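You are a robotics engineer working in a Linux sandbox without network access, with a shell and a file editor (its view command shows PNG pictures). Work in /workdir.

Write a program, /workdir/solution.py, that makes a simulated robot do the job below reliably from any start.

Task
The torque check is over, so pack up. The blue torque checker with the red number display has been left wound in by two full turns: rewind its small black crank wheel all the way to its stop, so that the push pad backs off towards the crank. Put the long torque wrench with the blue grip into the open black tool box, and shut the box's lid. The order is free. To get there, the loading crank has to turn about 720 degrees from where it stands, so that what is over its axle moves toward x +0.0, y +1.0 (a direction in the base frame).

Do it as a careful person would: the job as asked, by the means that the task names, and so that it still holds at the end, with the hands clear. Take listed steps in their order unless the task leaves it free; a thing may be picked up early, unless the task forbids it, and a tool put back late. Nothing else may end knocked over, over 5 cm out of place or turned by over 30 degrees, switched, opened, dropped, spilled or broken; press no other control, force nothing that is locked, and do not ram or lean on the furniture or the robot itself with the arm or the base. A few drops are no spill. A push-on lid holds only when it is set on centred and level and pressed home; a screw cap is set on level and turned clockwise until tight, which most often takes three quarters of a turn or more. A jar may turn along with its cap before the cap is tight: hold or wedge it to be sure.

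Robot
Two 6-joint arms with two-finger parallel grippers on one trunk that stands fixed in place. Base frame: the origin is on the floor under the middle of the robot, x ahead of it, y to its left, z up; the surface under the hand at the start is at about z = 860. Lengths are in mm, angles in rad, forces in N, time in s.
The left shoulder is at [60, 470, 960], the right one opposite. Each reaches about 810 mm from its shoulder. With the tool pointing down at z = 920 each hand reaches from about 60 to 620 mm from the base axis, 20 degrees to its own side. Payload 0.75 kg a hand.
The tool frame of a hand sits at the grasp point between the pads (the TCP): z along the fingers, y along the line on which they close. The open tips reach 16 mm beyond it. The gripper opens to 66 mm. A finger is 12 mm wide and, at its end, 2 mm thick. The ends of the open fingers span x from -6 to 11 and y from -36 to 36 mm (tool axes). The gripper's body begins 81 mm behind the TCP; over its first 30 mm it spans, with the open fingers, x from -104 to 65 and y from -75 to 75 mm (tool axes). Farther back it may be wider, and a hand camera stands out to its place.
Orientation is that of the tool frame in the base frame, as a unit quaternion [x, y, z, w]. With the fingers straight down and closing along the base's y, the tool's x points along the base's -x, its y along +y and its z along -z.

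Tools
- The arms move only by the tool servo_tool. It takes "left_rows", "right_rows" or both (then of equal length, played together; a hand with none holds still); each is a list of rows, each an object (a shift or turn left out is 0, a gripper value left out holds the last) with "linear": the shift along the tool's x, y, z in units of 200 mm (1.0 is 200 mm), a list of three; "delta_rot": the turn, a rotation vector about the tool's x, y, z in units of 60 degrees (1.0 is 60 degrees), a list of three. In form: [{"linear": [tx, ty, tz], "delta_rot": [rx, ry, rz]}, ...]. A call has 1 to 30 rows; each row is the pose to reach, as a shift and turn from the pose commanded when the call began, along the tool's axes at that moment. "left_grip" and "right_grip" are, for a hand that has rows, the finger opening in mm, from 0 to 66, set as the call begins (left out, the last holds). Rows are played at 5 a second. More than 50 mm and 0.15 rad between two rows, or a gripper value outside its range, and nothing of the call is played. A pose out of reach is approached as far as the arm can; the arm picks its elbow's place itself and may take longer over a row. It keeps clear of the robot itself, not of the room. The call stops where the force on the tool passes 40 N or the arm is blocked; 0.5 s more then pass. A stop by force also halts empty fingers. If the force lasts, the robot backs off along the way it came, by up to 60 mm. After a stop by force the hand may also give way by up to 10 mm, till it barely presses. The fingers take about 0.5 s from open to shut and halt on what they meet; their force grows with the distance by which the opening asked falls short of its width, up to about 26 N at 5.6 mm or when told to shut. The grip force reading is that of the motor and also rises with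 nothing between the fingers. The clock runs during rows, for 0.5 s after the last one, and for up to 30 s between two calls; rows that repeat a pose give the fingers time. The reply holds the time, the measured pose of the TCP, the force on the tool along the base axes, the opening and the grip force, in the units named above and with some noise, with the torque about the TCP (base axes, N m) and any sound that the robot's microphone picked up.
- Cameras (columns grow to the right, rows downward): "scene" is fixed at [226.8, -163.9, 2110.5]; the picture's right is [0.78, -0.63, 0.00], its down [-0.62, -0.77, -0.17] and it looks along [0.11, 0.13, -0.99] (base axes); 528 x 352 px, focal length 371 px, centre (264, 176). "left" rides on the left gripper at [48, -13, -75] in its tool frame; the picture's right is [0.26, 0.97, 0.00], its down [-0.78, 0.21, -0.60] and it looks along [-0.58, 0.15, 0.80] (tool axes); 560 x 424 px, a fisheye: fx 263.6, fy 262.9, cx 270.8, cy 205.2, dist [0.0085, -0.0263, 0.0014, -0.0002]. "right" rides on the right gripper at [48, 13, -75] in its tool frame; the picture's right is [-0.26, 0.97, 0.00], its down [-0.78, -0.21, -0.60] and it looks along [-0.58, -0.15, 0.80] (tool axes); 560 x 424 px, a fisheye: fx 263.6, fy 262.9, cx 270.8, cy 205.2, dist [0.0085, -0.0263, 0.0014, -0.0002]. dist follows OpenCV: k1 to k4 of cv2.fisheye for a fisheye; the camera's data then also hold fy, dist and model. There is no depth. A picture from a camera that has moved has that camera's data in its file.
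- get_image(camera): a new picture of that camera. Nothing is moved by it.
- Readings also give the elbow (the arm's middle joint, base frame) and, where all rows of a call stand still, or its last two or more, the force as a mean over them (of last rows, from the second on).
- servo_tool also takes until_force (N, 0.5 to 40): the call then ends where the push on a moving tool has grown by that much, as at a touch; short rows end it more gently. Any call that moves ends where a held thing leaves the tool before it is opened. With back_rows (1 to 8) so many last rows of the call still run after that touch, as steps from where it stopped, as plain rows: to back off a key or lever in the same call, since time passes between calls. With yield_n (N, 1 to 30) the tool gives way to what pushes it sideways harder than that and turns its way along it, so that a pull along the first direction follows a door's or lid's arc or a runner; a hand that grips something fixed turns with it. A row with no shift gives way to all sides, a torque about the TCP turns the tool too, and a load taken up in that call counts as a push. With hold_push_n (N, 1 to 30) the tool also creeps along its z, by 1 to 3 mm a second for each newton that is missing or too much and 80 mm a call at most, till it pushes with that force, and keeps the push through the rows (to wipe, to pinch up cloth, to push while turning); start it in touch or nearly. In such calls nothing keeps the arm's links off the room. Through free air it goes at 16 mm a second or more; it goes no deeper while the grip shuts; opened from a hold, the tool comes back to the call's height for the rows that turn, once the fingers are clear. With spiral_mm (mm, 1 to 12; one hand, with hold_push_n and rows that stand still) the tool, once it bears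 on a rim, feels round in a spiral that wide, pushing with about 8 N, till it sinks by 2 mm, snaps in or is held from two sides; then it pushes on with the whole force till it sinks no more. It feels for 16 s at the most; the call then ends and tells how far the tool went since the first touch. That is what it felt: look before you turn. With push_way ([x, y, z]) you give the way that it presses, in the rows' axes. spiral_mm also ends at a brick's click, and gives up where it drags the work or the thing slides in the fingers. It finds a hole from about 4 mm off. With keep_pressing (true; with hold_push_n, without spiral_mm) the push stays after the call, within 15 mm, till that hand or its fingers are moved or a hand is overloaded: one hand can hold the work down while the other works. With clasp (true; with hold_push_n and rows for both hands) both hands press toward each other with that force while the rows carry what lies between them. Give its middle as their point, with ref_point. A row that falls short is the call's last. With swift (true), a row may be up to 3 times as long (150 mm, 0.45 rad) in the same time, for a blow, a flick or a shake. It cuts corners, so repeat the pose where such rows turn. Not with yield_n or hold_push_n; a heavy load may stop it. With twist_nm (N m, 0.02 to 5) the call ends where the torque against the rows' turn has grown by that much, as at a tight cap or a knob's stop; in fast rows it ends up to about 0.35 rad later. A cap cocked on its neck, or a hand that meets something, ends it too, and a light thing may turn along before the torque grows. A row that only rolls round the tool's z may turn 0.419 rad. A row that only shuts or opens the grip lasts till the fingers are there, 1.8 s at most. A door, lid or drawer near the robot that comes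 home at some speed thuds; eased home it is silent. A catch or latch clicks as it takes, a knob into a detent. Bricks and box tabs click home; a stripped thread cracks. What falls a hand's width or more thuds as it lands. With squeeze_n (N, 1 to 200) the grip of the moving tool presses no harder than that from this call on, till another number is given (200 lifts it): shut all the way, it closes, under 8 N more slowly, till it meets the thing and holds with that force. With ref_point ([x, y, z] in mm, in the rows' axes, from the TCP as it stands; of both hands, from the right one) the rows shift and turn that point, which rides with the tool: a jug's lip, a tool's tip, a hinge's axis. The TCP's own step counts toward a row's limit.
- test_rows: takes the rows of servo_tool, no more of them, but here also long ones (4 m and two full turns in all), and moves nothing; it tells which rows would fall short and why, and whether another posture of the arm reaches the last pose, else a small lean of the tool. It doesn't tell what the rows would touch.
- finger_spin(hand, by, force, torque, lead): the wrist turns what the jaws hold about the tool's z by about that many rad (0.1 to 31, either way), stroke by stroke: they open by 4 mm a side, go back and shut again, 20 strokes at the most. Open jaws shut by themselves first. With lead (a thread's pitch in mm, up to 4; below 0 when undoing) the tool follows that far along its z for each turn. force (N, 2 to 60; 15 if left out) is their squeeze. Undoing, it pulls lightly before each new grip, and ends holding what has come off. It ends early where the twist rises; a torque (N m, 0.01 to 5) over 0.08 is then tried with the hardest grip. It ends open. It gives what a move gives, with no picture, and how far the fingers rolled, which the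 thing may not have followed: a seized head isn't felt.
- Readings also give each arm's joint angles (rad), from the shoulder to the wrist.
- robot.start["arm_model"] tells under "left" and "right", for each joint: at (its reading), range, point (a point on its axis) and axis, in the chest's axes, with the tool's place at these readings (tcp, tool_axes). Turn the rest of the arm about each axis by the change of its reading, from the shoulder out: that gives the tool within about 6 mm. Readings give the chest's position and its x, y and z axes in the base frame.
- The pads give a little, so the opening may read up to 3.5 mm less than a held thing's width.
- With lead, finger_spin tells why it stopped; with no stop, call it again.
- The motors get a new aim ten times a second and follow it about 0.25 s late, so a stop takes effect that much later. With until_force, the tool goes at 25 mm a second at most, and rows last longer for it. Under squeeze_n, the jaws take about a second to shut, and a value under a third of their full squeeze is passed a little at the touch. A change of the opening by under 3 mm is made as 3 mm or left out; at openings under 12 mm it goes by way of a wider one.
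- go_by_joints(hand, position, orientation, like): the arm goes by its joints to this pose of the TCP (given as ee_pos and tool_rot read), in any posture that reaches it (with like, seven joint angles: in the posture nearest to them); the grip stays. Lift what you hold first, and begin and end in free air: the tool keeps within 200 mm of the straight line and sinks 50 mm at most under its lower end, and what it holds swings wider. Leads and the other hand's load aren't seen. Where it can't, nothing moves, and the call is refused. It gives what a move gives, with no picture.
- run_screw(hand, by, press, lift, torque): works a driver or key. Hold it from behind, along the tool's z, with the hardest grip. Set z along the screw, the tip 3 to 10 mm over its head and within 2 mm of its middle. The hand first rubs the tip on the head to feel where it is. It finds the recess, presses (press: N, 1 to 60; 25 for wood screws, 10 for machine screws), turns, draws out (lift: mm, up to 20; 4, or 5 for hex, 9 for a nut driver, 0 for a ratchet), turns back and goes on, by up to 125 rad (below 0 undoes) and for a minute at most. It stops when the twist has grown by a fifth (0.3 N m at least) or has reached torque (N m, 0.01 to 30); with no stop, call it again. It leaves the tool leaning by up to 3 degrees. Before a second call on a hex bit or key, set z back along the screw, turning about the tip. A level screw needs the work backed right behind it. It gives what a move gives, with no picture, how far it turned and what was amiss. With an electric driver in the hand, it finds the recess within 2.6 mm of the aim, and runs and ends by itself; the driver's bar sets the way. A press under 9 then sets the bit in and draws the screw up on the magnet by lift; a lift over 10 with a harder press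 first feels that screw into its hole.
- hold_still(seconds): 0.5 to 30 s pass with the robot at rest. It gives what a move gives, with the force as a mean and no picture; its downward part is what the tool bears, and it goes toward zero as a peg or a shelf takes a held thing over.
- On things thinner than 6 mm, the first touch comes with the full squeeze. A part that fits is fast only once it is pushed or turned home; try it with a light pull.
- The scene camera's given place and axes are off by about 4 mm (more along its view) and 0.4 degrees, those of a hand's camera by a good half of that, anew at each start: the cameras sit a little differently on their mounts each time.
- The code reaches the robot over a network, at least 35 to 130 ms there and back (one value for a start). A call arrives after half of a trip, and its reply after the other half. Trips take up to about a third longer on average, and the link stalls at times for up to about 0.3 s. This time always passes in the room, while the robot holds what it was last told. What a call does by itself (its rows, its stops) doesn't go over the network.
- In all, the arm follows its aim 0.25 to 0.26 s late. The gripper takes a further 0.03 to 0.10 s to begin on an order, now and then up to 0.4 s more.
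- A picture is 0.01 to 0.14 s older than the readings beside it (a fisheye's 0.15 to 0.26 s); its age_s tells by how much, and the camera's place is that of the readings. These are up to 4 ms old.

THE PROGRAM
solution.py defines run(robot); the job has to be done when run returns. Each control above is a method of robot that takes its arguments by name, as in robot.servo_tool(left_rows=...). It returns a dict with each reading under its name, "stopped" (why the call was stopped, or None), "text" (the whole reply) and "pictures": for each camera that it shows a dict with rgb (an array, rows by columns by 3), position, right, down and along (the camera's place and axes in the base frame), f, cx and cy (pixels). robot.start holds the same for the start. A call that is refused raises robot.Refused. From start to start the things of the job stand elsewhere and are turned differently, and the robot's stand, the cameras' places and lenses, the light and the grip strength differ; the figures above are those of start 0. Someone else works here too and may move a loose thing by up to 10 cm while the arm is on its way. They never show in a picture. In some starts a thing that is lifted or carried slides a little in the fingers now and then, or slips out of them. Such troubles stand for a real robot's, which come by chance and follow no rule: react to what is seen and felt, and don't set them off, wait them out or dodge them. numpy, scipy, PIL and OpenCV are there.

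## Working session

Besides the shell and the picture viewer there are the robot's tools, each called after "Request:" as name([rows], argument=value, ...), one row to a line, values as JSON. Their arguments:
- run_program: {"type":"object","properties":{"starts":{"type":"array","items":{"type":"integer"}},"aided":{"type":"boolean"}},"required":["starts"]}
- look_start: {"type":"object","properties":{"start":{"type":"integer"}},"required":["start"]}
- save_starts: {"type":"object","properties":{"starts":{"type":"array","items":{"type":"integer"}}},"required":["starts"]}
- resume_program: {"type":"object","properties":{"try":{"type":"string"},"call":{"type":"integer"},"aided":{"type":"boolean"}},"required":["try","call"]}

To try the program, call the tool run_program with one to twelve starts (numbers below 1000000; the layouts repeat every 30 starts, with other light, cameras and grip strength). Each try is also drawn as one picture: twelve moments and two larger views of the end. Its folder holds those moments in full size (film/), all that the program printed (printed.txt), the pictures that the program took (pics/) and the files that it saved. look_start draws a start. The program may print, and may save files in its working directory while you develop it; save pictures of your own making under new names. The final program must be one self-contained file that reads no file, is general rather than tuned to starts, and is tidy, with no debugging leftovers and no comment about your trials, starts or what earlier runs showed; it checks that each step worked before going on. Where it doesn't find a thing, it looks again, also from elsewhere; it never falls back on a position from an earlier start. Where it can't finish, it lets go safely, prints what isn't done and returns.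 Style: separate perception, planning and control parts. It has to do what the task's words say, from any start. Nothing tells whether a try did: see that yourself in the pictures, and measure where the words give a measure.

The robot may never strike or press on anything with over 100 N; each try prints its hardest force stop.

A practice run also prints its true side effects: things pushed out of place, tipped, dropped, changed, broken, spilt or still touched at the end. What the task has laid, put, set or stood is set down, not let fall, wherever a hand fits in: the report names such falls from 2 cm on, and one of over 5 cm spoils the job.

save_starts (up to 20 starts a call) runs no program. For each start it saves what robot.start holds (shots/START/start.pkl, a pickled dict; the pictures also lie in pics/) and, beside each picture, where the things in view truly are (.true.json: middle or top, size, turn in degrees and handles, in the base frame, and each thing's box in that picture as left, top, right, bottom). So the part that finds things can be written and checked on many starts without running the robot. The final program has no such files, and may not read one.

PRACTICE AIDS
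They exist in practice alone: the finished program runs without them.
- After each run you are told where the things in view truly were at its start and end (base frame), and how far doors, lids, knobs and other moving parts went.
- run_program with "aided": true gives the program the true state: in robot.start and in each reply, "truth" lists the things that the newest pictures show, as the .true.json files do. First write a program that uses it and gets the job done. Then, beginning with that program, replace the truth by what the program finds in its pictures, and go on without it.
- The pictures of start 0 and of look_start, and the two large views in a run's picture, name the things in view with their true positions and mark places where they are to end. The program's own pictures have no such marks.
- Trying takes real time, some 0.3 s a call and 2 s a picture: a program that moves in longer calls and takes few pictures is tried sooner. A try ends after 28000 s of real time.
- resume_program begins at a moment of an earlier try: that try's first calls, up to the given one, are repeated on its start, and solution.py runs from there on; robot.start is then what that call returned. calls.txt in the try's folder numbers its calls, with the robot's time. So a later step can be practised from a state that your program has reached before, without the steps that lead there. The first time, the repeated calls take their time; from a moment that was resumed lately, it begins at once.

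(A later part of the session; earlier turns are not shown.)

```bash
cd /workdir; cat src/cc_models.py src/cd_finders.py
```

```text
class OpenBoxModel:
    """Values: x, y, heading, lid angle."""
    LEAST_WEIGHT = 60

    def __init__(self):
        a, b, front, rounding = Box.HALF_LENGTH, Box.HALF_WIDTH, Box.LID_FRONT, 12
        walls = block_outline((-a, a, -b, b, 0, Box.RIM), COOL, 28)
        walls["at"] *= np.where(walls["at"][:, 2:] < 1, (0.985, 0.94, 1), 1)
        body = [walls[(walls["at"][:, 1] < b) | (walls["at"][:, 2] < Box.RIM)],
                patch_outline(Box.FLOOR * Z, Box.FLOOR_HALF_LENGTH * X, Box.FLOOR_HALF_WIDTH * Y, LIGHT, (14, 8))]
        top = block_outline((-a, a, front, 0, -rounding, Box.LID_TOP), COOL, 28, rounding)
        lid = [top[(top["at"][:, 2] > 1) & (top["at"][:, 1] < -rounding - 1)]]
        for way in (-1, 1):
            latch = way * 113
            body.append(rod((latch - 20, -b - 4, 119), (latch + 20, -b - 4, 119), 3, LIGHT, 2))
            lid.append(patch_outline(np.array([latch, front - 1, 5.5]), 20 * X, 17.5 * Z, LIGHT, (3, 3), weight=1.5, depth=16))
            lid.append(edge((way * a, -10, 0), (way * a, front + 10, 0), (way, 0, -1), COOL, 7, faces=(way * X, -Z)))
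        self.outlines = [np.concatenate(body), np.concatenate(lid)]

    @staticmethod
    def thing(values):
        x, y, yaw, lid = np.moveaxis(values, -1, 0)
        return Box(flat_pose(x, y, BENCH, yaw), np.clip(lid, Box.FALLS_FROM - 0.2, Box.WIDE_OPEN + 0.05))

    def poses(self, values):
        box = self.thing(values)
        return box.pose, box.lid_pose()

    def solids(self, values):
        return self.thing(values).solids()


class ShutBoxModel:
    """Values: x, y, heading. Lid and body show as one block, which looks the same from both sides."""
    LEAST_WEIGHT = 35

    def __init__(self):
        a, b, top = Box.HALF_LENGTH, Box.HALF_WIDTH, Box.RIM + Box.LID_TOP
        block = block_outline((-a, a, -b, b, 0, top), COOL, 20, rounding=12)
        block["at"] *= np.where(block["at"][:, 2:] < 13, (0.985, 0.94, 1), 1)
        handle = rod((-65, 0, top + 18), (65, 0, top + 18), 12, LIGHT, 12, weight=-1.3, depth=3)
        self.outlines = [np.concatenate([block[block["along"][:, 2] == 0], handle])]

    @staticmethod
    def thing(values):
        x, y, yaw = np.moveaxis(values, -1, 0)
        return Box(flat_pose(x, y, BENCH, yaw), Box.ON_CATCH)

    def poses(self, values):
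        return [self.thing(values).pose]

    def solids(self, values):
        return []


class WrenchModel:
    """Values: x, y, z, heading and pitch in the frame `base`.

    Chrome is cooler than the bench and lighter than the box. Its flanks mirror the ground, so it looks slim.
    """

    def __init__(self, chrome, around=(), base=np.eye(4)):
        self.around, self.base = list(around), base
        end, grip, head, radius = Wrench.HALF_LENGTH - 2, Wrench.GRIP_FROM, Wrench.HEAD_TO, Wrench.RADIUS - 0.5
        shaft, side = (Wrench.SHAFT_RADIUS - 1, 13) if chrome == COOL else (3.5, 9)
        self.outlines = [np.concatenate([
            rod(grip * X, end * X, radius, BLUE, 10), rod(head * X, grip * X, shaft, chrome, 16),
            rod_end(end * X, radius, 1, BLUE, 12, False), rod_end(grip * X, radius, -1, BLUE, 24, False),
            patch_outline((head - 13, 0, side), side * X, side * Y, chrome, (3, 3), depth=side)])]

    def thing(self, values):
        return Wrench(self.base @ frame(values[..., :3], turn(Z, values[..., 3]) @ turn(Y, values[..., 4])))

    def poses(self, values):
        return [self.thing(values).pose]

    def solids(self, values):
        return self.around


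class HeldWrenchModel(WrenchModel):
    """Values: how far it is slid along its shaft, shifted aside and up, and tipped about the place of the grasp."""

    def thing(self, values):
        slide, aside, up, tip = np.moveaxis(values, -1, 0)
        pivot = frame(np.stack([np.full_like(up, Wrench.BALANCE), aside, up], -1), turn(Y, tip))
        return Wrench(self.base @ pivot @ frame(np.multiply.outer(slide - Wrench.BALANCE, X)))


class CheckerModel:
    """Values: x, y, z, heading."""

    def __init__(self, around):
        self.around = list(around)
        face, back = Checker.WHEEL_SPAN
        outline = [block_outline(Checker.PLATE, COOL, 14)]
        for x, facing, shade in ((face, -1, LIGHT), (back, 1, LIGHT), (back, 1, BLUE)):
            outline.append(rod_end(x * X, Checker.WHEEL_RADIUS, facing, shade, 48, weight=-1.2, depth=8))
        for front, rear, _, half, _, top in (Checker.BEARING, Checker.ANVIL):
            outline.append(patch_outline((front + rear) / 2 * X + top * Z, (rear - front) / 2 * X, half * Y, BLUE, (4, 6),
                                         weight=-1, depth=14))
        outline += [rod((x, 40, z), (x, 280, z), Checker.RAIL_RADIUS, BLUE, 10, weight=-1) for x, z in Checker.RAILS]
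        self.outlines = [np.concatenate(outline)]

    @staticmethod
    def thing(values):
        return Checker(flat_pose(*np.moveaxis(values, -1, 0)))

    def poses(self, values):
        return [self.thing(values).pose]

    def solids(self, values):
        wheel = [(*Checker.WHEEL_SPAN, -y, y, -z, z) for y, z in ((38, 18), (30, 30), (18, 38))]
        return self.around + blocks(self.thing(values).pose, Checker.BEARING, Checker.ANVIL, Checker.DISPLAY, *wheel)


class Askew:
    """A model as a hand's camera sees it, with three more values: the hand is turned otherwise than it reads."""

    def __init__(self, model, tool):
        self.model, self.outlines, self.pivot = model, model.outlines, tool[:3, 3]

    def skew(self, values):
        return frame(self.pivot, spin(values[..., -3:])) @ frame(-self.pivot)

    def poses(self, values):
        return [self.skew(values) @ pose for pose in self.model.poses(values[..., :-3])]

    def solids(self, values):
        return [(self.skew(values) @ pose, half) for pose, half in self.model.solids(values[:-3])]


# ---- finding things with the scene camera ----------------------------------------------

BENCH_X, BENCH_Y = (200, 760), (-700, 700)


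def bench_guesses(view, layer, probes, suits, step, step_turn):
    """The places and headings (x, y, heading) on the bench where a layer's values at the probe points suit."""
    cells, guesses = lattice(np.arange(*BENCH_X, step), np.arange(*BENCH_Y, step), [0]), []
    for yaw in np.arange(0, 2 * np.pi, step_turn):
        values = view.look_up(layer, cells[:, None] + probes @ turn(Z, yaw).T)
        guesses.append(cells[suits(values)] + yaw * Z)
    return np.vstack(guesses)


def grey_layer(view):
    return (view.shades[COOL] > -1.5) & (view.shades[COOL] < 0.8)


def find_box(view, last=None):
    """The box, or None. Shut, it has few features, so it is sought only about where and as it `last` stood."""
    opened, shut, step, step_turn = OpenBoxModel(), ShutBoxModel(), 18, rad(7.5)
    probes = lattice((-130, 0, 130), (-50, 50), [BENCH + 80])
    places = bench_guesses(view, grey_layer(view), probes, lambda grey: grey.mean(1) > 0.8, step, step_turn)
    open_guesses = likely_guesses(view, opened, np.insert(places, 3, Box.WIDE_OPEN, 1), (step, step, step_turn, 1), 4)
    shut_guesses = []
    if last is not None:
        place = (*last.pose[:2, 3], heading(last.pose))
        near = (np.linalg.norm(places[:, :2] - place[:2], axis=1) < 120) & (np.cos(places[:, 2] - place[2]) > 0.8)
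        open_guesses += [(*place, lid) for lid in rad([105, 88, 70])]
        shut_guesses = [place, *likely_guesses(view, shut, places[near], (step, step, step_turn), 3)]
    model, fit = opened, best_fit(view, opened, open_guesses, (12, 12, 0.08, 0.1))
    shut_fit = best_fit(view, shut, shut_guesses, (12, 12, 0.08))
    if fit.weight < opened.LEAST_WEIGHT or shut_fit.quality > 0.85 * fit.quality:
        model, fit = shut, shut_fit
    if fit.weight < model.LEAST_WEIGHT:
        return None
    box = model.thing(fit.values)
    return box if fit.quality > (0.3 if alike(last, box) else 0.36) else None


def find_checker(view, around):
    model, step, step_turn, height = CheckerModel(around), 14, rad(6), BENCH + Checker.AXLE_HEIGHT
    probes = lattice((60, 190), (-90, -45, 45, 90), [height + Checker.PLATE[-1]])
    places = bench_guesses(view, view.shades[BLUE] > 1, probes, lambda blue: blue.mean(1) > 0.3, step, step_turn)
    guesses = likely_guesses(view, model, np.insert(places, 2, height, 1), (step, step, 1, step_turn), 6)
    fit = best_fit(view, model, guesses, (10, 10, 0, 0.06))
    return model.thing(fit.values) if fit.quality > 0.3 else None


def find_wrench(view, box, around, last=None):
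    """The wrench lying on the bench or in the box, or None. A hand may hide its grip, so `last` gives guesses too."""
    step, step_turn, height = 7, rad(4), BENCH + Wrench.RADIUS
    on_grip, beside_grip = [(90, 0), (140, 0)], [(90, -32), (90, 32), (140, -32), (140, 32), (35, 0), (195, 0)]
    places = bench_guesses(view, view.shades[BLUE], np.insert(on_grip + beside_grip, 2, height, 1),
                           lambda blue: blue[:, :2].max(1) > 2 * blue[:, 2:].max(1) + 0.6, step, step_turn)
    if last is not None:
        slid = carry(last.pose, lattice(*[np.arange(-105, 106, step)] * 2, [0]))
        places = np.vstack([places, np.insert(slid[:, :2], 2, heading(last.pose), 1)])
    guesses = np.insert(places, [2, 3], (height, 0), 1)
    inside, fits = box.holds(carry(flat_pose(*guesses[:, :4].T), np.outer(np.linspace(-130, 130, 5), X))), []
    for chrome, some in ((COOL, guesses[~inside.any(1)]), (LIGHT, guesses[inside.all(1)] + (0, 0, box.FLOOR, 0, 0))):
        model = WrenchModel(chrome, around + box.solids())
        fits.append(best_fit(view, model, likely_guesses(view, model, some, (step, step, 1, step_turn, 1), 5),
                             (8, 8, 0, 0.08, 0)))
    fit = max(fits, key=lambda fit: fit.merit)
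    if fit.quality < 0.35:
        return None
    wrench = model.thing(fit.values)
    return wrench if fit.merit > (6 if alike(last, wrench) else 15) else None


def find_clutter(view, known):
    """Blocks around the small grey things on the bench that are none of the known solids."""
    step, height = 6, 66
    xs, ys = np.arange(*BENCH_X, step), np.arange(*BENCH_Y, step)
    cells = lattice(xs, ys, [BENCH + height / 2])
    grown = [(pose, half + 14) for pose, half in known]
    grey = view.look_up(grey_layer(view), cells) & ~crosses(view.pose[:3, 3], cells, grown, view.robot_spheres)
    grey = cv2.morphologyEx(np.uint8(grey).reshape(len(xs), len(ys)), cv2.MORPH_OPEN, np.ones((5, 5)))
    clutter = []
    for border in cv2.findContours(grey, cv2.RETR_EXTERNAL, cv2.CHAIN_APPROX_SIMPLE)[0]:
        middle, size, degrees = cv2.minAreaRect(np.float32(border[:, 0, ::-1] * step + (xs[0], ys[0])))
        if max(size) < 220:
            x, y = np.divide(size, 2)
            clutter += blocks(flat_pose(*middle, BENCH, rad(degrees)), (-x, x, -y, y, 0, height))
    return clutter


def free_slides(view, wrench):
    """The shifts by which the lying wrench can slide over bare wood."""
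    red, green, blue = np.moveaxis(cv2.blur(view.rgb, (2, 2)), -1, 0)
    wood = (blue < 0.8 * red) & (green > 0.45 * (red + blue))
    size = np.array([Wrench.HALF_LENGTH, Wrench.RADIUS]) + 6
    footprint = lattice(np.linspace(-size[0], size[0], 30), np.linspace(-size[1], size[1], 4), [0])
    distance, bearing = lattice((45, 90), rad(np.arange(0, 360, 30))).T
    shifts = distance[:, None] * (turn(Z, bearing) @ X)
    swept = footprint + np.multiply.outer(np.linspace(0.1, 1, 10), shifts)[:, :, None]
    free = view.look_up(wood, carry(wrench.pose, swept)) | (np.abs(swept[..., :2]) < size + 3).all(-1)
    return shifts[(~free).sum((0, 2)) <= 3] @ wrench.pose[:3, :3].T


# ---- close looks with a hand's camera --------------------------------------------------

def align_view(view, tool, box):
    """Turns a hand's camera to where it sees the open box in its known place, if it shows enough of it."""
    model, errors = Askew(OpenBoxModel(), tool), rad(np.arange(-9, 10, 1.5))
    place = np.array([*box.pose[:2, 3], heading(box.pose), box.lid])
    guesses = likely_guesses(view, model, lattice(*place[:, None], errors, errors, errors), (1, 1, 1, 1, *[rad(1.5)] * 3), 3)
    fit = best_fit(view, model, guesses, (6, 6, 0, 0.02, 0.03, 0.03, 0.03))
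    if fit.quality > 0.28 and fit.weight > 25:
        view.pose = box.pose @ np.linalg.inv(model.poses(fit.values)[0]) @ view.pose


def sight_crank(view, tool, checker, around):
    """The checker where the arm's readings would have it, and its crank's angle; or None."""
    model, errors = Askew(CheckerModel(around), tool), rad(np.arange(-15, 16, 3))
    guesses, ray = [], unit(checker.pose[:3, 3] - view.pose[:3, 3])
    for farther in (-14, 0, 14):
        turned = lattice(*(checker.pose[:3, 3] + farther * ray)[:, None], [heading(checker.pose)], errors, errors, errors)
        guesses += likely_guesses(view, model, turned, (1, 1, 1, 1, *[rad(3)] * 3), 2)
    fit = best_fit(view, model, guesses, (8, 8, 8, 0, 0.04, 0.04, 0.04))
    if fit.quality < 0.35:
        return None
    return CheckerModel.thing(fit.values[:-3]), peg_angle(view, model.poses(fit.values)[0])


def peg_angle(view, pose):
    """The crank's angle at which the picture shows the strongest streaks along the chrome peg."""
    angles = rad(np.arange(-180, 180, 2))
    axes = carry(pose, Checker.peg(angles[:, None], np.linspace(*Checker.PEG_SPAN, 16)[1:-1]))
    across = unit(np.cross(axes - view.pose[:3, 3], pose[:3, 0]))
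    offsets = np.linspace(-1.25, 1.25, 21) * Checker.PEG_RADIUS
    profiles = view.look_up(view.shades[LIGHT], axes + np.multiply.outer(offsets, across)).mean(-1)
    streaks = np.abs(np.diff(profiles, axis=0)).sum(0)
    return angles[np.argmax(sum(np.roll(streaks, k) for k in range(-2, 3)))]


def sight_lying_wrench(view, wrench, chrome):
    """The wrench moved sideways and turned to where the arm's readings would have it, or None."""
    model, offsets, turns = WrenchModel(chrome, base=wrench.pose), np.arange(-36, 37, 6), rad(np.arange(-12, 13, 3))
    guesses = likely_guesses(view, model, lattice(offsets, offsets, [0], turns, turns[1::3]), (6, 6, 1, rad(3), 1), 4)
    fit = best_fit(view, model, guesses, (8, 8, 0, 0.05, 0.06))
    near = fit.quality > 0.3 and fit.weight > 25 and np.abs(fit.values[:2]).max() < 32
    return model.thing(fit.values * (0, 1, 0, 1, 0)) if near else None


def held_wrench_droop(view, wrench):
    """By what angle the lifted wrench's grip hangs lower than expected; 0 if that can't be seen."""
    model = HeldWrenchModel(COOL, base=wrench.pose)
    guesses = lattice(np.arange(-40, 41, 5), [0], [0], rad(np.arange(-39, 40, 3)))
    fit = best_fit(view, model, likely_guesses(view, model, guesses, (5, 1, 1, rad(3)), 4), (5, 1.5, 2, 0.05))
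    return fit.values[-1] if fit.quality > 0.15 else 0.0


def held_wrench_slide(view, wrench, around):
    """How far along its shaft the carried wrench is from where it is expected; 0 if that can't be seen."""
    model = WrenchModel(LIGHT, around, wrench.pose)
    guesses = lattice(np.arange(-48, 49, 4), np.arange(-24, 25, 4), [0], rad(np.arange(-10, 11, 2)), [0])
    fit = best_fit(view, model, likely_guesses(view, model, guesses, (4, 4, 1, rad(2), 1), 3), (6, 6, 0, 0.03, 0))
    return fit.values[0] if fit.quality > 0.35 and fit.weight > 20 else 0.0
```

```bash
cd /workdir; cat src/d_planning.py src/e_plan_jobs.py
```

```text
# ======================================================================================
# Planning
# ======================================================================================

class Kinematics:
    """An arm's six joints: waist, shoulder, elbow, forearm roll, wrist bend, tool roll.

    Only postures with the elbow up and a positive wrist bend are used, so a pose has one solution.
    """
    TOOL = np.column_stack([-Z, Y, X])
    LEAST_BEND = 0.2

    def __init__(self, model, chest):
        shoulder, elbow, wrist = (np.array(model["point"][i]) for i in (1, 3, 5))
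        self.shoulder = shoulder + chest
        self.upper, self.fore = np.linalg.norm(elbow - shoulder), np.linalg.norm(wrist - elbow)
        self.hand = np.linalg.norm(model["tcp"] - wrist)
        self.crook = np.arctan2((elbow - shoulder)[0], (elbow - shoulder)[2]) - model["at"][1]
        self.low, self.high = np.array(model["range"])[[0, 1, 3, 4, 5, 6]].T
        self.low[4] = self.LEAST_BEND

    def links(self, q):
        """Elbow position(s) and tool pose(s) for joint angles (..., 6)."""
        waist = turn(Z, q[..., 0])
        elbow = self.shoulder + (waist @ turn(Y, q[..., 1] + self.crook))[..., 2] * self.upper
        forearm = waist @ turn(Y, q[..., 1] + q[..., 2] - np.pi / 2)
        hand = forearm @ turn(X, q[..., 3]) @ turn(Y, q[..., 4]) @ turn(X, q[..., 5])
        return elbow, frame(elbow + forearm[..., 0] * self.fore + hand[..., 0] * self.hand, hand @ self.TOOL)

    def pose(self, q):
        return self.links(q)[1]

    def joints(self, pose):
        """Joint angles for tool pose(s); the arm is stretched out towards what it cannot reach."""
        wrist = pose[..., :3, 3] - pose[..., :3, 2] * self.hand - self.shoulder
        out, up = np.hypot(wrist[..., 0], wrist[..., 1]), wrist[..., 2]
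        span = np.hypot(out, up)
        waist = np.arctan2(wrist[..., 1], wrist[..., 0])
        spread = (self.upper ** 2 + span ** 2 - self.fore ** 2) / (2 * self.upper * span)
        lean = np.arctan2(out, up) - np.arccos(np.clip(spread, -1, 1))
        dip = -np.arctan2(up - self.upper * np.cos(lean), out - self.upper * np.sin(lean))
        m = np.swapaxes(turn(Z, waist) @ turn(Y, dip), -1, -2) @ pose[..., :3, :3] @ self.TOOL.T
        return np.stack([waist, lean - self.crook, dip - lean + self.crook + np.pi / 2,
                         np.arctan2(m[..., 1, 0], -m[..., 2, 0]), np.arccos(np.clip(m[..., 0, 0], -1, 1)),
                         np.arctan2(m[..., 0, 1], m[..., 0, 2])], -1)

    def elbow_bend(self, q):
        return q[..., 2] - self.crook

    def slack(self, q):
        """How far the joints are from their limits, and the elbow from being straight."""
        to_limits = np.minimum(q - self.low, self.high - q).min(-1)
        return np.minimum(to_limits, 0.5 * (self.elbow_bend(q) - 0.35))


TIP = 16.0
CAMERA_PLACE, CAMERA_GAZE = np.array([48.0, 0, -75]), unit([-0.58, 0, 0.8])
BODY_SPHERES = np.array(
    [(x, y, -92, 15) for x in (-8, 10) for y in np.linspace(-61, 61, 6)]
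    + [(x, y, z, r) for x, z, r in ((53, -86, 14), (-72, -122, 20), (-96, -116, 20)) for y in (-11, 11)]
    + [(-45, 0, -128, 14), (-5, 0, -120, 28), (0, 0, -157, 35), (0, 0, -197, 38)])


def finger_spheres(opening):
    """Spheres (x, y, z, radius) that cover the fingers, in the tool frame, from the tips back."""
    finger = (3, 2, 12, 4), (5, 4, 5, 5), (7, 7, -3, 7), (11, 12, -20, 9), (15, 16, -38, 12), (17, 18, -58, 12)
    return np.array([(i * x, j * (opening / 2 + y), z, r) for x, y, z, r in finger for i in (-1, 1) for j in (-1, 1)])


def hand_spheres(opening, tips):
    fingers = finger_spheres(opening)
    return np.vstack([fingers if tips else fingers[-8:], BODY_SPHERES])


def wrench_spheres(in_hand):
    """Spheres that cover a wrench whose pose in the tool frame is `in_hand`, also if it tips in the fingers."""
    points = carry(frame(rotation=turn(Y, rad([-16, 0, 16]))) @ in_hand, np.outer(np.linspace(-152, 152, 11), X))
    return np.insert(points.reshape(-1, 3), 3, 16.0, 1)


def arm_spheres(kin, q, hand):
    """Centres (..., n, 3) and radii of the spheres that cover an arm with its hand."""
    elbow, tool = kin.links(q)
    wrist = tool[..., :3, 3] - tool[..., :3, 2] * kin.hand
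    fore, upper = np.linspace(0.13, 1, 8)[:, None], np.linspace(0.15, 0.6, 4)[:, None]
    centres = [carry(tool, hand[:, :3]), wrist[..., None, :] * (1 - fore) + elbow[..., None, :] * fore,
               elbow[..., None, :] * (1 - upper) + kin.shoulder * upper]
    return np.concatenate(centres, -2), np.concatenate([hand[:, 3], [36, 34, 30, 26, 26, 26, 32, 42], [38] * 4])


def arm_solids(kin, q):
    """A resting arm as an obstacle for the other one."""
    elbow, tool = kin.links(q)
    wrist = tool[:3, 3] - tool[:3, 2] * kin.hand
    solids = blocks(tool, (-115, 65, -75, 75, -235, -75), (-30, 30, -62, 62, -75, TIP))
    for start, end in ((kin.shoulder - 100 * Z, kin.shoulder), (kin.shoulder, elbow), (elbow, wrist)):
        along = Rotation.align_vectors([end - start], [X])[0].as_matrix()
        solids += blocks(frame(start, along), (-35, np.linalg.norm(end - start) + 35, -38, 38, -38, 38))
    return solids


def clearance(kin, q, hand, solids):
    """Least distance between the arm at joint angles (..., 6) and the solids."""
    centres, radii = arm_spheres(kin, q, hand)
    flat = centres.reshape(-1, 3).astype(np.float32)
    least = np.full(len(flat), np.inf, np.float32)
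    for pose, half in solids:
        pose = pose.astype(np.float32)
        beyond = np.maximum(np.abs((flat - pose[:3, 3]) @ pose[:3, :3]) - half.astype(np.float32), 0)
        least = np.minimum(least, np.einsum("ij,ij->i", beyond, beyond))
    return (np.sqrt(least).reshape(centres.shape[:-1]) - radii).min(-1)


def room(kin, poses, hand, solids):
    """Rates paths (n, k, 4, 4) by their least clearance, less a charge near the joints' limits.

    `solids` holds one list of obstacles for each of the k steps. Paths that can't be followed get -inf.
    """
    q = kin.joints(poses)
    slack = kin.slack(q).min(-1)
    usable = (slack > 0.03) & (np.abs(np.diff(q, axis=1)).max((1, 2), initial=0) < 1.0)
    rating = np.full(len(poses), -np.inf)
    if usable.any():
        gaps = np.min([clearance(kin, q[usable, k], hand, around) for k, around in enumerate(solids)], 0)
        rating[usable] = np.minimum(gaps, 28) - 80 * np.maximum(0.22 - slack[usable], 0)
    return rating


SWAY = np.array([1, 1, 1, 0.5, 0.5, 0.4])


def joint_line(start, end, step=0.05):
    return np.linspace(start, end, 2 + int((np.abs(end - start) * SWAY).max() / step))[1:]


def plan_route(kin, start, goal, hand, solids):
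    """Joint angles along a way through free air, found by growing random trees from both ends."""
    rng = np.random.default_rng(0)
    ends = np.array([start, goal])
    end_gaps = clearance(kin, ends, hand, solids)
    least_slack = min(0.12, kin.slack(ends).min() - 0.01)

    def free(q, wanted):
        """Tells where the arm has room and a bent elbow; near the way's ends, as much as they have will do."""
        from_ends = (np.abs(q[:, None] - ends) * SWAY).max(-1)
        least_gap = np.minimum(wanted, (end_gaps - 3 + 60 * from_ends).min(-1))
        least_bend = np.minimum(0.95, (kin.elbow_bend(ends) - 0.03 + 0.2 * from_ends).min(-1))
        return ((clearance(kin, q, hand, solids) >= least_gap) & (kin.elbow_bend(q) >= least_bend)
                & (kin.slack(q) >= least_slack))

    def grow(tree, target, wanted):
        """Extends a tree (a list of ways from its root) towards the target and returns the new way."""
        way = tree[np.argmin(np.linalg.norm((np.array([way[-1] for way in tree]) - target) * SWAY, axis=1))]
        line = joint_line(way[-1], target)
        for q in line[np.cumprod(free(line, wanted)) > 0]:
            way = way + [q]
            tree.append(way)
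        return way

    def straightened(way, wanted):
        route, here = [], 0
        while here < len(way) - 1:
            there = next((k for k in range(len(way) - 1, here + 1, -1)
                          if free(joint_line(way[here], way[k]), wanted).all()), here + 1)
            route += list(joint_line(way[here], way[there]))
            here = there
        return route

    for wanted in (35, 22, 10):
        spread = np.linspace(0.4, 2, 2400)[:, None]
        between = kin.pose(start + rng.uniform(-0.1, 1.1, spread.shape) * (goal - start))
        shifts = spread * rng.normal((-60, 0, 40), (110, 110, 70), (len(spread), 3))
        swings = spread * rng.normal(0, (0.2, 0.2, 0.6), (len(spread), 3))
        targets = kin.joints(frame(between[:, :3, 3] + shifts, spin(swings) @ between[:, :3, :3]))
        trees = [[start]], [[goal]]
        for k, target in enumerate([goal, *targets[free(targets, wanted)]]):
            one = grow(trees[k % 2], target, wanted)
            other = grow(trees[1 - k % 2], one[-1], wanted)
            if np.allclose(one[-1], other[-1]):
                way = (one + other[::-1])[::1 if k % 2 == 0 else -1]
                back = straightened([start, *straightened(way, wanted)][::-1], wanted)
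                return np.array([goal, *back][-2::-1])
    raise Trouble("there is no free way for the arm")


def hand_attitudes(tilts):
    """Rotations of a hand that is tilted from pointing down, to all sides and rolled all ways, and their tilts."""
    tilt, bearing, roll = lattice(rad(tilts), rad(np.arange(0, 360, 20)), rad(np.arange(0, 360, 45))).T
    return turn(Z, bearing) @ turn(Y, tilt) @ turn(Z, roll - bearing) @ POINTING_DOWN, tilt


def plan_lookout(kins, spot, solids):
    """The rating, arm and tool pose from which a hand's camera looks down at a spot most steeply."""
    rotations, tilt = hand_attitudes(np.arange(0, 76, 15))
    gazes = rotations @ CAMERA_GAZE
    poses, plans = frame(spot - 370 * gazes - rotations @ CAMERA_PLACE, rotations), []
    for side, kin in kins.items():
        rating = room(kin, poses[:, None], hand_spheres(66, tips=True), [solids[side]]) - 60 * (1 + gazes[:, 2]) - 3 * tilt
        plans.append((rating.max(), side, poses[np.argmax(rating)]))
    return max(plans, key=lambda plan: plan[0])


# ---- the wrench ----------------------------------------------------------------------

PICK_OPENING, AROUND_OPENING, DROP_OPENING = 50.0, 40.0, 30.0
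LOOK_HEIGHT, CLOSE_LOOK_HEIGHT, OVER_RIM = 110.0, 55.0, 45.0


def wrench_grasp(flip, pitch, roll, along=Wrench.BALANCE):
    """Tool pose(s) in the frame of a lying wrench, the fingers across it."""
    rotation = turn(X, roll) @ turn(Y, pitch) @ turn(Z, flip) @ POINTING_DOWN
    return frame(np.multiply.outer(along, X) - rotation[..., 2] * (TIP - 12), rotation)


def way_to_grip(grasp):
    """How far the fingers of a grasp at the balance point can go along the shaft before they meet the grip."""
    finger_width = np.interp(-np.arcsin(grasp[..., 0, 2]), rad([-50, -12, 16, 50]), (17, 11, 15.5, 29))
    return Wrench.GRIP_FROM - Wrench.BALANCE - finger_width


def awkwardness(pitch, roll):
    return 9 * np.abs(pitch) + 12 * np.abs(roll) + 12 * roll ** 2


def rising(poses, heights):
    """Paths (n, k, 4, 4) that go straight up from the poses."""
    return shifted(poses[:, None], np.outer(heights, Z))


def grasp_room(kin, paths, solids):
    """Rates paths of a hand that reaches down to the ground, which only its fingertips may come near."""
    standing, steps = [(pose, half) for pose, half in solids if pose[2, 3] + half[2] > BENCH + 10], paths.shape[1]
    return np.minimum(room(kin, paths, hand_spheres(PICK_OPENING, tips=False), [solids] * steps),
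                      room(kin, paths, finger_spheres(AROUND_OPENING), [standing] * steps) + 5)


def unrolled(in_hand):
    """The held wrench's pose in the tool frame, rolled about its shaft so that the hand is above it."""
    shaft = unit(in_hand[:3, 0] * (1, 0, 1))
    upright = np.column_stack([shaft, Y, np.cross(shaft, Y)])
    return frame(in_hand[:3, 3], upright if upright[2, 2] < 0 else upright * (1, -1, -1))


def plan_placing(kin, box, in_hand, solids, start):
    """The rating and the tool's path of the best way to lower a held wrench to the box's floor.

    It comes in tipped and levels out inside, which leaves more room at its ends and shortens the reach.
    """
    end, nearer, across, roll, tip = lattice((0, np.pi), (0, 10, 20), (-24, -12, 0, 12, 24), rad([-12, -6, 0, 6, 12]),
                                             rad([-30, -22, -14, 14, 22, 30])).T
    rest, half = box.FLOOR + Wrench.RADIUS, Wrench.HALF_LENGTH
    low_end_inset, low_end_height, part = np.array([(22, box.RIM + OVER_RIM, 1), (22, box.RIM - 25, 1), (8, rest + 45, 0.8),
                                                    (0, rest + 30, 0.3), (0, rest + 25, 0), (0, rest, 0)]).T
    tips = np.outer(tip, part)
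    along = np.sign(tip)[:, None] * (nearer[:, None] + half - low_end_inset - half * np.cos(tips))
    middles = np.broadcast_arrays(along, across[:, None], low_end_height + half * np.abs(np.sin(tips)))
    attitudes = turn(Y, tips) @ (turn(Z, end) @ turn(X, roll))[:, None]
    paths = box.pose @ frame(np.stack(middles, -1), attitudes) @ np.linalg.inv(unrolled(in_hand))
    rating = room(kin, paths, hand_spheres(DROP_OPENING, tips=False), [solids] * len(part))
    rating -= 0.025 * nearer ** 2 + 0.05 * np.abs(across) + 8 * np.abs(roll) + 10 * (np.abs(tip) - rad(14))
    rating -= 0.7 * np.abs(kin.joints(paths[:, 0]) - start)[:, 3:].sum(-1)
    return rating.max(), paths[np.argmax(rating)]


def rated_grasps(kin, wrench, solids):
    """The arm's grasps of a lying wrench, each as (rating, tool pose in the wrench's frame, joints when lifted)."""
    rolls = rad(np.arange(-40, 41, 5))
    for flip, pitch in lattice((0, np.pi), rad([-50, -45, *range(-40, 41, 8), 45, 50])):
        grasps = wrench_grasp(flip, pitch, rolls)
        feeling = shifted(grasps, np.outer(way_to_grip(grasps), X))
        paths = wrench.pose @ np.concatenate([feeling[:, None], rising(grasps, (0, 40, LOOK_HEIGHT))], 1)
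        lifted = kin.joints(paths[:, -1])
        rating = grasp_room(kin, paths, solids) - awkwardness(pitch, rolls) - 20 * np.maximum(1.1 - kin.elbow_bend(lifted), 0)
        best = np.argmax(rating)
        if rating[best] > -18:
            yield rating[best] - 0.7 * abs(lifted[best, 5]) - 0.5 * flip, grasps[best], lifted[best]


def plan_pick(kins, wrench, box, solids):
    """The rating, arm and grasp that best suit taking the wrench from where it lies to the box."""
    plans = [(-np.inf, None, None)]
    for side, kin in kins.items():
        for picking, grasp, lifted in rated_grasps(kin, wrench, solids[side]):
            placing, _ = plan_placing(kin, box, np.linalg.inv(grasp), solids[side], lifted)
            plans.append((0.6 * min(picking, placing) + 0.2 * (picking + placing), side, grasp))
    return max(plans, key=lambda plan: plan[0])


def plan_sliding(kins, wrench, box, solids, shifts):
    """The rating, arm, and grasp and shift that best slide the wrench out of a tight spot, to be picked up there."""
    along, flip, pitch, roll = lattice((-120, -80, -40, 0, 40, 90, 140), (0, np.pi), rad(np.arange(-40, 41, 20)),
                                       rad(np.arange(-36, 37, 9))).T
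    grasps, plans = wrench_grasp(flip, pitch, roll, along), [(-np.inf, None, None)]
    for shift in shifts:
        later = plan_pick(kins, Wrench(shifted(wrench.pose, shift)), box, solids)[0]
        holds = wrench.pose @ grasps
        paths = np.concatenate([rising(holds, (LOOK_HEIGHT, 40, 0)), rising(shifted(holds, shift), (0, 60))], 1)
        for side, kin in kins.items():
            sliding = grasp_room(kin, paths, solids[side]) - awkwardness(pitch, roll) - 0.03 * np.abs(along)
            rating = 0.9 * min(sliding.max(), later) + 0.05 * (sliding.max() + later)
            plans.append((rating, side, (grasps[np.argmax(sliding)], shift)))
    return max(plans, key=lambda plan: plan[0])


# ---- the lid -------------------------------------------------------------------------

LID_GAP, LID_TIPPED = 30.0, rad(48)


def resting_on_lid(spots, rotations):
    """Tool poses in the lid's frame at which the shut fingers, turned as given, bear on its top at the spots."""
    poses = frame(spots - TIP * rotations[..., 2], rotations)
    fingers = finger_spheres(0)
    x, y, z = np.moveaxis(carry(poses, fingers[:, :3]), -1, 0)
    beside = np.maximum(np.maximum(Box.LID_FRONT - y, np.abs(x) - Box.HALF_LENGTH), 0)
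    below = np.where(beside < fingers[:, 3], np.sqrt(np.abs(fingers[:, 3] ** 2 - beside ** 2)) - z, -np.inf)
    return shifted(poses, (Box.LID_TOP + below.max(-1))[..., None] * Z)


def lid_stroke(box, spot, rotations, angles):
    """Paths that start clear of the lid and bear on a spot of its top at each angle; the hand keeps its attitude."""
    lids = box.lid_pose(angles)
    holds = resting_on_lid(spot, np.swapaxes(lids[:, :3, :3], 1, 2) @ rotations[:, None])
    return np.concatenate([lids[0] @ shifted(holds[:, :1], LID_GAP * Z), lids @ holds], 1)


def plan_tipping(kins, joints, box, solids):
    """The rating, arm and path that best tip the lid forward from behind, till its weight takes it down."""
    angles = np.linspace(box.lid, min(box.lid - 0.2, LID_TIPPED), 6)
    rotations, tilt = hand_attitudes(np.arange(0, 121, 15))
    swept = [replace(box, lid=angle).solids()[Box.BODY_SOLIDS:] for angle in np.linspace(0, angles[-1], 5)]
    plans = []
    for side, kin in kins.items():
        around = [solids[side] + replace(box, lid=angle).solids() + (sum(swept, []) if angle < Box.FALLS_FROM else [])
                  for angle in (box.lid, *angles)]
        for along, radius in lattice((-160, -110, 0, 110, 160), (150, 170)):
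            paths = lid_stroke(box, np.array([along, -radius, 0]), rotations, angles)
            rating = room(kin, paths, BODY_SPHERES, around) - 3 * tilt - 0.025 * abs(along)
            rating -= 0.7 * np.abs(kin.joints(paths[:, 0]) - joints[side])[:, 3:].sum(-1)
            rating -= 0.06 * np.linalg.norm(np.diff(paths[:, 1:, :3, 3], axis=1), axis=-1).sum(-1)
            plans.append((rating.max(), side, paths[np.argmax(rating)]))
    return max(plans, key=lambda plan: plan[0])


def plan_pressing(kins, joints, box, solids):
    """The rating, arm and path (over the lid, then on it) that best press the lid's front into its catch."""
    rotations, tilt = hand_attitudes(np.arange(0, 61, 10))
    shut, plans = replace(box, lid=0.0), []
    for side, kin in kins.items():
        for along in (-130, -65, 0, 65, 130):
            paths = lid_stroke(shut, np.array([along, Box.LID_FRONT + 30, 0]), rotations, np.zeros(1))
            paths[:, 0, 2, 3] += -Box.LID_FRONT * np.sin(box.lid)
            rating = room(kin, paths, BODY_SPHERES, [solids[side] + shut.solids()] * 2) - 14 * tilt - 0.03 * abs(along)
            rating -= 0.7 * np.abs(kin.joints(paths[:, 0]) - joints[side])[:, 3:].sum(-1)
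            plans.append((rating.max(), side, paths[np.argmax(rating)]))
    return max(plans, key=lambda plan: plan[0])


# ---- the crank -----------------------------------------------------------------------

def crank_lookout(checker, lean):
    """The tool pose from which the hand's camera sees the wheel's face with the peg."""
    attitude = turn(X, -lean) @ turn(Y, rad(-10)) @ POINTING_DOWN
    return checker.pose @ frame(Checker.peg(0, -43) - 90 * attitude[:, 2] * (0, 1, 1), attitude)


def crank_stroke(checker, lean, roll, peg):
    """Whether to pinch, and the tool's path, for the next part of a turn. The hand leans about the axle.

    The fingers push the peg while it is on their side of the wheel. Otherwise they pinch the wheel's rim.
    """
    peg = wrap(peg - lean + rad(155)) - rad(155)
    pinch = peg < rad(-50)
    if pinch:
        first, last, tips, tilt = max(rad(-60), peg + rad(65)), rad(60), (np.mean(Checker.WHEEL_SPAN), 0, -9), 0
    else:
        first, last, tips, tilt = peg - rad(20), rad(58), (-45, -17, -16), rad(-10)
    attitude = turn(Y, tilt) @ turn(Z, roll) @ POINTING_DOWN
    places = Checker.peg(np.arange(first, last, rad(2)), 0) + tips - TIP * attitude[:, 2]
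    return pinch, checker.pose @ frame(rotation=turn(X, -lean)) @ frame(places, attitude)


def plan_cranking(kins, checker, solids):
    """The rating, arm, and lean and roll of its hand, that leave the most room for the strokes."""
    plans, hand = [], hand_spheres(20, tips=True)
    for lean, roll in lattice(rad(np.arange(0, 56, 5)), rad([90, -90])):
        strokes = [crank_stroke(checker, lean, roll, lean + peg)[1][::8] for peg in rad([-45, 180])]
        poses = np.concatenate([*strokes, [crank_lookout(checker, lean)]])[:, None]
        for side, kin in kins.items():
            rating = room(kin, poses, hand, [solids[side] + checker.solids(with_crank=False)]).min()
            plans.append((rating - 20 * abs(lean - rad(30)) + np.sign(roll), side, (lean, roll)))
    return max(plans, key=lambda plan: plan[0])
```

```bash
cd /workdir; cat src/g_arm.py; cat dev/dbg.py dev/none.py
```

```text
# ======================================================================================
# Control
# ======================================================================================

NO_LOAD = np.empty((0, 4))


class Arm:
    """Drives one arm. The soft joints trail their command, so each command leads by that lag.

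    At long reach, a shoulder and an elbow that drag against each other read as a force that stops the robot.
    So there the arm goes slowly, makes no fine corrections, and doesn't pull up its shoulder on the way down.
    """
    LAG = np.array([0.003, 0.018, 0.010, 0.005, 0.005, 0.005])
    SAG = np.array([0, 0.010, 0.003, 0, 0, 0])
    ROWS_PER_CALL = 30
    STRETCHED, NEARLY_STRAIGHT = 1.0, 0.8

    def __init__(self, robot, side):
        self.robot, self.side = robot, side
        self.kin = Kinematics(robot.start["arm_model"][side], np.array(robot.start["chest position"]))
        self.reading = robot.start
        self.home = self.commanded = self.pose
        self.sense = np.zeros(6)
        self.bias = np.array([0, -0.010, 0, 0, 0, 0])
        self.clicks, self.load = 0, NO_LOAD

    @property
    def pose(self):
        rotation = Rotation.from_quat(self.reading[self.side + "_tool_rot"]).as_matrix()
        return frame(self.reading[self.side + "_ee_pos"], rotation)

    @property
    def joints(self):
        return self.kin.joints(self.pose)

    @property
    def bend(self):
        return self.kin.elbow_bend(self.joints)

    @property
    def is_loaded(self):
        return len(self.load) > 0

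    @property
    def opening(self):
        return self.reading[self.side + "_opening"]

    def short_of(self, goal):
        return goal[:3, 3] - self.pose[:3, 3]

    def _play(self, commands, **options):
        """Sends commanded poses as rows. Returns False if the robot stopped the move."""
        for first in range(0, len(commands), self.ROWS_PER_CALL):
            part = commands[first:first + self.ROWS_PER_CALL]
            rows = [{"linear": (step[:3, 3] / 200).tolist(),
                     "delta_rot": (rotation_vector(step[:3, :3]) / rad(60)).tolist()}
                    for step in np.linalg.inv(self.commanded) @ np.array(part)]
            self.reading = self.robot.servo_tool(**{self.side + "_rows": rows}, **options)
            self.clicks += "click" in self.reading["text"]
            self.commanded = part[-1]
            if self.reading["stopped"]:
                self.commanded, self.sense = self.pose, np.zeros(6)
                return False
        return True

    def attempt(self, poses):
        """Takes the tool through the poses. Returns False if the robot stopped it."""
        before, height, commands = self.joints, self.pose[2, 3], [self.commanded]
        for pose, q in zip(poses, self.kin.joints(np.array(poses))):
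            self.sense = np.clip(self.sense + (q - before) / 0.004, -1, 1)
            if pose[2, 3] < height - 2 and self.kin.elbow_bend(q) < self.STRETCHED:
                self.sense[1] = 1
            before, height = q, pose[2, 3]
            for command in self.paced(commands[-1], q + self.LAG * self.sense + self.bias - self.SAG * self.is_loaded):
                commands += list(pose_line(commands[-1], command, 45, 0.14))
        return self._play(commands[1:])

    def paced(self, start, goal):
        """Poses from a start pose to goal joints, which lie the closer the longer the reach is."""
        q = self.kin.joints(start)
        pace = np.interp(self.kin.elbow_bend(np.array([q, goal])).min(), (0.95, 1.35), (0.016, 0.08))
        return self.kin.pose(np.linspace(q, goal, 2 + int(np.abs(goal - q)[1:3].max() / pace))[1:])

    def follow(self, poses):
        """Takes the tool through free air. After a stop at long reach it goes on, as long as it is on its way."""
        poses = np.array(poses)
        for _ in range(10):
            if self.attempt(poses):
                return
            astray = np.linalg.norm(poses[:, :3, 3] - self.pose[:3, 3], axis=1).min() > 35
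            if astray or "force" not in self.reading["stopped"] or self.bend > self.STRETCHED:
                break
            poses = self.rest_of(poses)
        raise Trouble(f"the {self.side} arm was stopped: {self.reading['stopped']}")

    def rest_of(self, poses):
        """The poses of a way that still lie ahead of the arm."""
        nearest = np.argmin(np.abs((self.kin.joints(poses) - self.joints) * SWAY).sum(1))
        return poses[min(nearest + 1, len(poses) - 1):]

    def back_out(self, way):
        """Goes back along a way, from as far as the tool has got."""
        self.follow(self.rest_of(way[::-1]))

    def move(self, goal, step=20):
        self.follow(pose_line(self.pose, goal, step))

    def settle(self, goal, step=20, within=3):
        """Moves straight to a goal in free air and corrects what the joints fall short."""
        for _ in range(3):
            if np.linalg.norm(self.short_of(goal)) < (within if self.bend > self.NEARLY_STRAIGHT else 16):
                break
            self.move(goal, step)
            if np.linalg.norm(self.short_of(goal)) > 32:
                raise Trouble(f"the {self.side} arm is held back")
            if self.bend > self.STRETCHED:
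                self.bias = np.clip(self.bias + 0.6 * (self.kin.joints(goal) - self.joints), -0.04, 0.04)

    def travel(self, goal, solids):
        """Goes to a goal by a way on which the arm and its load keep clear of the solids."""
        hand = np.vstack([hand_spheres(self.opening, tips=True), self.load])
        self.follow(self.kin.pose(plan_route(self.kin, self.joints, self.kin.joints(goal), hand, solids)))
        self.settle(goal, within=7)

    def drive(self, path, piece=12, most_lead=17):
        """Drives a load along a closely spaced path, leading as far as it takes. Returns False if the load resists."""
        places, here, lead = path[:, :3, 3], 0, 0.0
        for _ in range(len(path) // 3 + 4):
            goal = min(here + piece, len(path) - 1)
            way = unit(places[goal] - places[here])
            went = self.attempt(shifted(path[np.linspace(here, goal, 4).astype(int)[1:]], lead * way))
            reached = np.argmin(np.linalg.norm(places - self.pose[:3, 3], axis=1))
            if reached > len(path) - 4:
                return True
            if not went or (lead == most_lead and reached < here + 2):
                break
            here, lead = reached, np.clip(lead + 0.7 * self.short_of(path[goal]) @ way, 0, most_lead)
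        return False

    def touch_down(self, start, reach):
        """Lowers the tool from `start` in small steps until it stops following, and lets it rest there."""
        for depth in np.arange(4, reach + 1, 4):
            goal, before = shifted(start, -depth * Z), self.pose
            if self.attempt([goal]) and self.short_of(before)[2] < 1.7 and self.short_of(goal)[2] < -6:
                break
        self.relax()

    def relax(self):
        """Stops pressing: commands the pose that the tool has."""
        self.sense = np.zeros(6)
        self.attempt([self.pose])

    def grip(self, opening, squeeze=200):
        self.load = NO_LOAD
        self._play([self.commanded] * 4, **{self.side + "_grip": opening, "squeeze_n": squeeze})


# ---------------- development logging (not part of the final program) ----------------
import sys, traceback
np.set_printoptions(precision=1,suppress=True,linewidth=250)
_LOG=open('log.txt','w')
_print=print
def log(*a): _print(*a,file=_LOG,flush=True)
KNOWN={}; NCALL=[0]
def _note(rep):
    t=rep.get('truth')
    if t:
        if isinstance(t,dict): t=t.get('things',t)
        KNOWN.update({x['name']:x for x in t})
def _state(arm):
    if not KNOWN: return ''
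    w=KNOWN.get('torque wrench'); b=KNOWN.get('tool box'); l=KNOWN.get('tool box lid'); c=KNOWN.get('loading crank')
    s=''
    if w: s+=' W%s %.0f/%.0f p%.0f'%([int(v) for v in w['centre']],w['yaw'],w['tilt'],np.degrees(np.arcsin(np.clip((w['foot_top_z'][1]-w['foot_top_z'][0]-27)/332,0,1))))
    if b: s+=' B%s %.0f L%.1f'%([int(v) for v in b['centre'][:2]],b['yaw'],l['now'] if l else -1)
    if c and arm.side=='left' and np.linalg.norm(arm.pose[:3,3]-c['pivot'])<150: s=' C%.1f peg%s'%(720-c['now'],carry(np.linalg.inv(arm.pose),np.array(c['handles'],float))[0])
    return s
_p=Arm._play
def _play(self,commands,**o):
    NCALL[0]+=1
    if NCALL[0]>520: raise SystemExit
    r=_p(self,commands,**o); _note(self.reading); R=self.reading
    st=[f.name for f in traceback.extract_stack()[:-1] if f.name not in('run','_run','_run_module_as_main','is_done','carry_out','work','attempt','_attempt','follow','<module>','_run_code','_run_module_code','run_path','main')][-3:]
    ex=[l for l in R['text'].split('\n') if not l.startswith(('left','right','chest','time_s','stops so far'))]
    log('%.0f'%R['time_s'],self.side[0],'>'.join(st),len(commands),self.pose[:3,3],'o%.1f'%self.opening,'F',np.array(R[self.side+'_force']).round().astype(int),'e%.2f'%self.kin.elbow_bend(self.joints),_state(self),*[e[:90] for e in ex])
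    return r
Arm._play=_play
import pickle
_LAGS=open('lags.pkl','wb'); _at=Arm.attempt
def _attempt(self,poses,*a,**k):
    q0=self.joints; r=_at(self,poses,*a,**k)
    st=[f.name for f in traceback.extract_stack()[:-1]][-5:]
    pickle.dump((self.side,st,r,q0,self.kin.joints(np.array(poses)),self.kin.joints(self.commanded),self.joints,self.sense.copy(),self.opening,self.pose,np.array(self.reading[self.side+'_force'])),_LAGS); _LAGS.flush()
    return r
Arm.attempt=_attempt
_LAST=[None]
_bf=best_fit
def best_fit(*a):
    f=_bf(*a); _LAST.append(f); return f
def _wrap(name):
    fn=globals()[name]
    def g(*a,**k):
        if name=='plan_pick' and traceback.extract_stack()[-2].name=='plan_sliding': return fn(*a,**k)
        del _LAST[:]; r=fn(*a,**k); fits=['w%.0f q%.2f %s'%(f.weight,f.quality,'' if f.values is None or name.startswith('find') else np.array2string(f.values,precision=2)) for f in _LAST]
        d=r
        if isinstance(r,(Box,Wrench,Checker)): d='%s %.1f %s'%(r.pose[:3,3],np.degrees(heading(r.pose)),'lid %.0f'%np.degrees(r.lid) if isinstance(r,Box) else '')
        elif name=='sight_crank' and r: d='%s a%.0f true %s'%(r[0].pose[:3,3],np.degrees(r[1]),KNOWN.get('loading crank',{}).get('pivot'))
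        elif name=='held_wrench_droop': d='%.0f'%np.degrees(r)
        elif name=='plan_cranking': d='%.0f %s %s'%(r[0],r[1],np.degrees(r[2]))
        elif name in('plan_pick',) and r[1]: d='%.0f %s z%s x%s'%(r[0],r[1],np.array2string(r[2][:3,2],precision=2),r[2][:3,0])
        elif name=='plan_sliding': d='%.0f %s'%(r[0],r[1] and (r[1],r[2][0][:3,3],r[2][0][:3,2],r[2][1]))
        elif name.startswith('plan') and r[1]: d='%.0f %s %s z%s'%(r[0],r[1],r[2][[0,-1],:3,3].round().tolist(),r[2][0,:3,2])
        log('  #',name,d,*fits); return r
    globals()[name]=g
for _n in 'find_box find_checker find_wrench sight_crank sight_lying_wrench held_wrench_slide held_wrench_droop plan_pick plan_sliding plan_tipping plan_pressing plan_cranking'.split(): _wrap(_n)
def print(*a): _print(*a); log('!!',*a)
_run=run
def run(robot):
    _note(robot.start); _run(robot)
```

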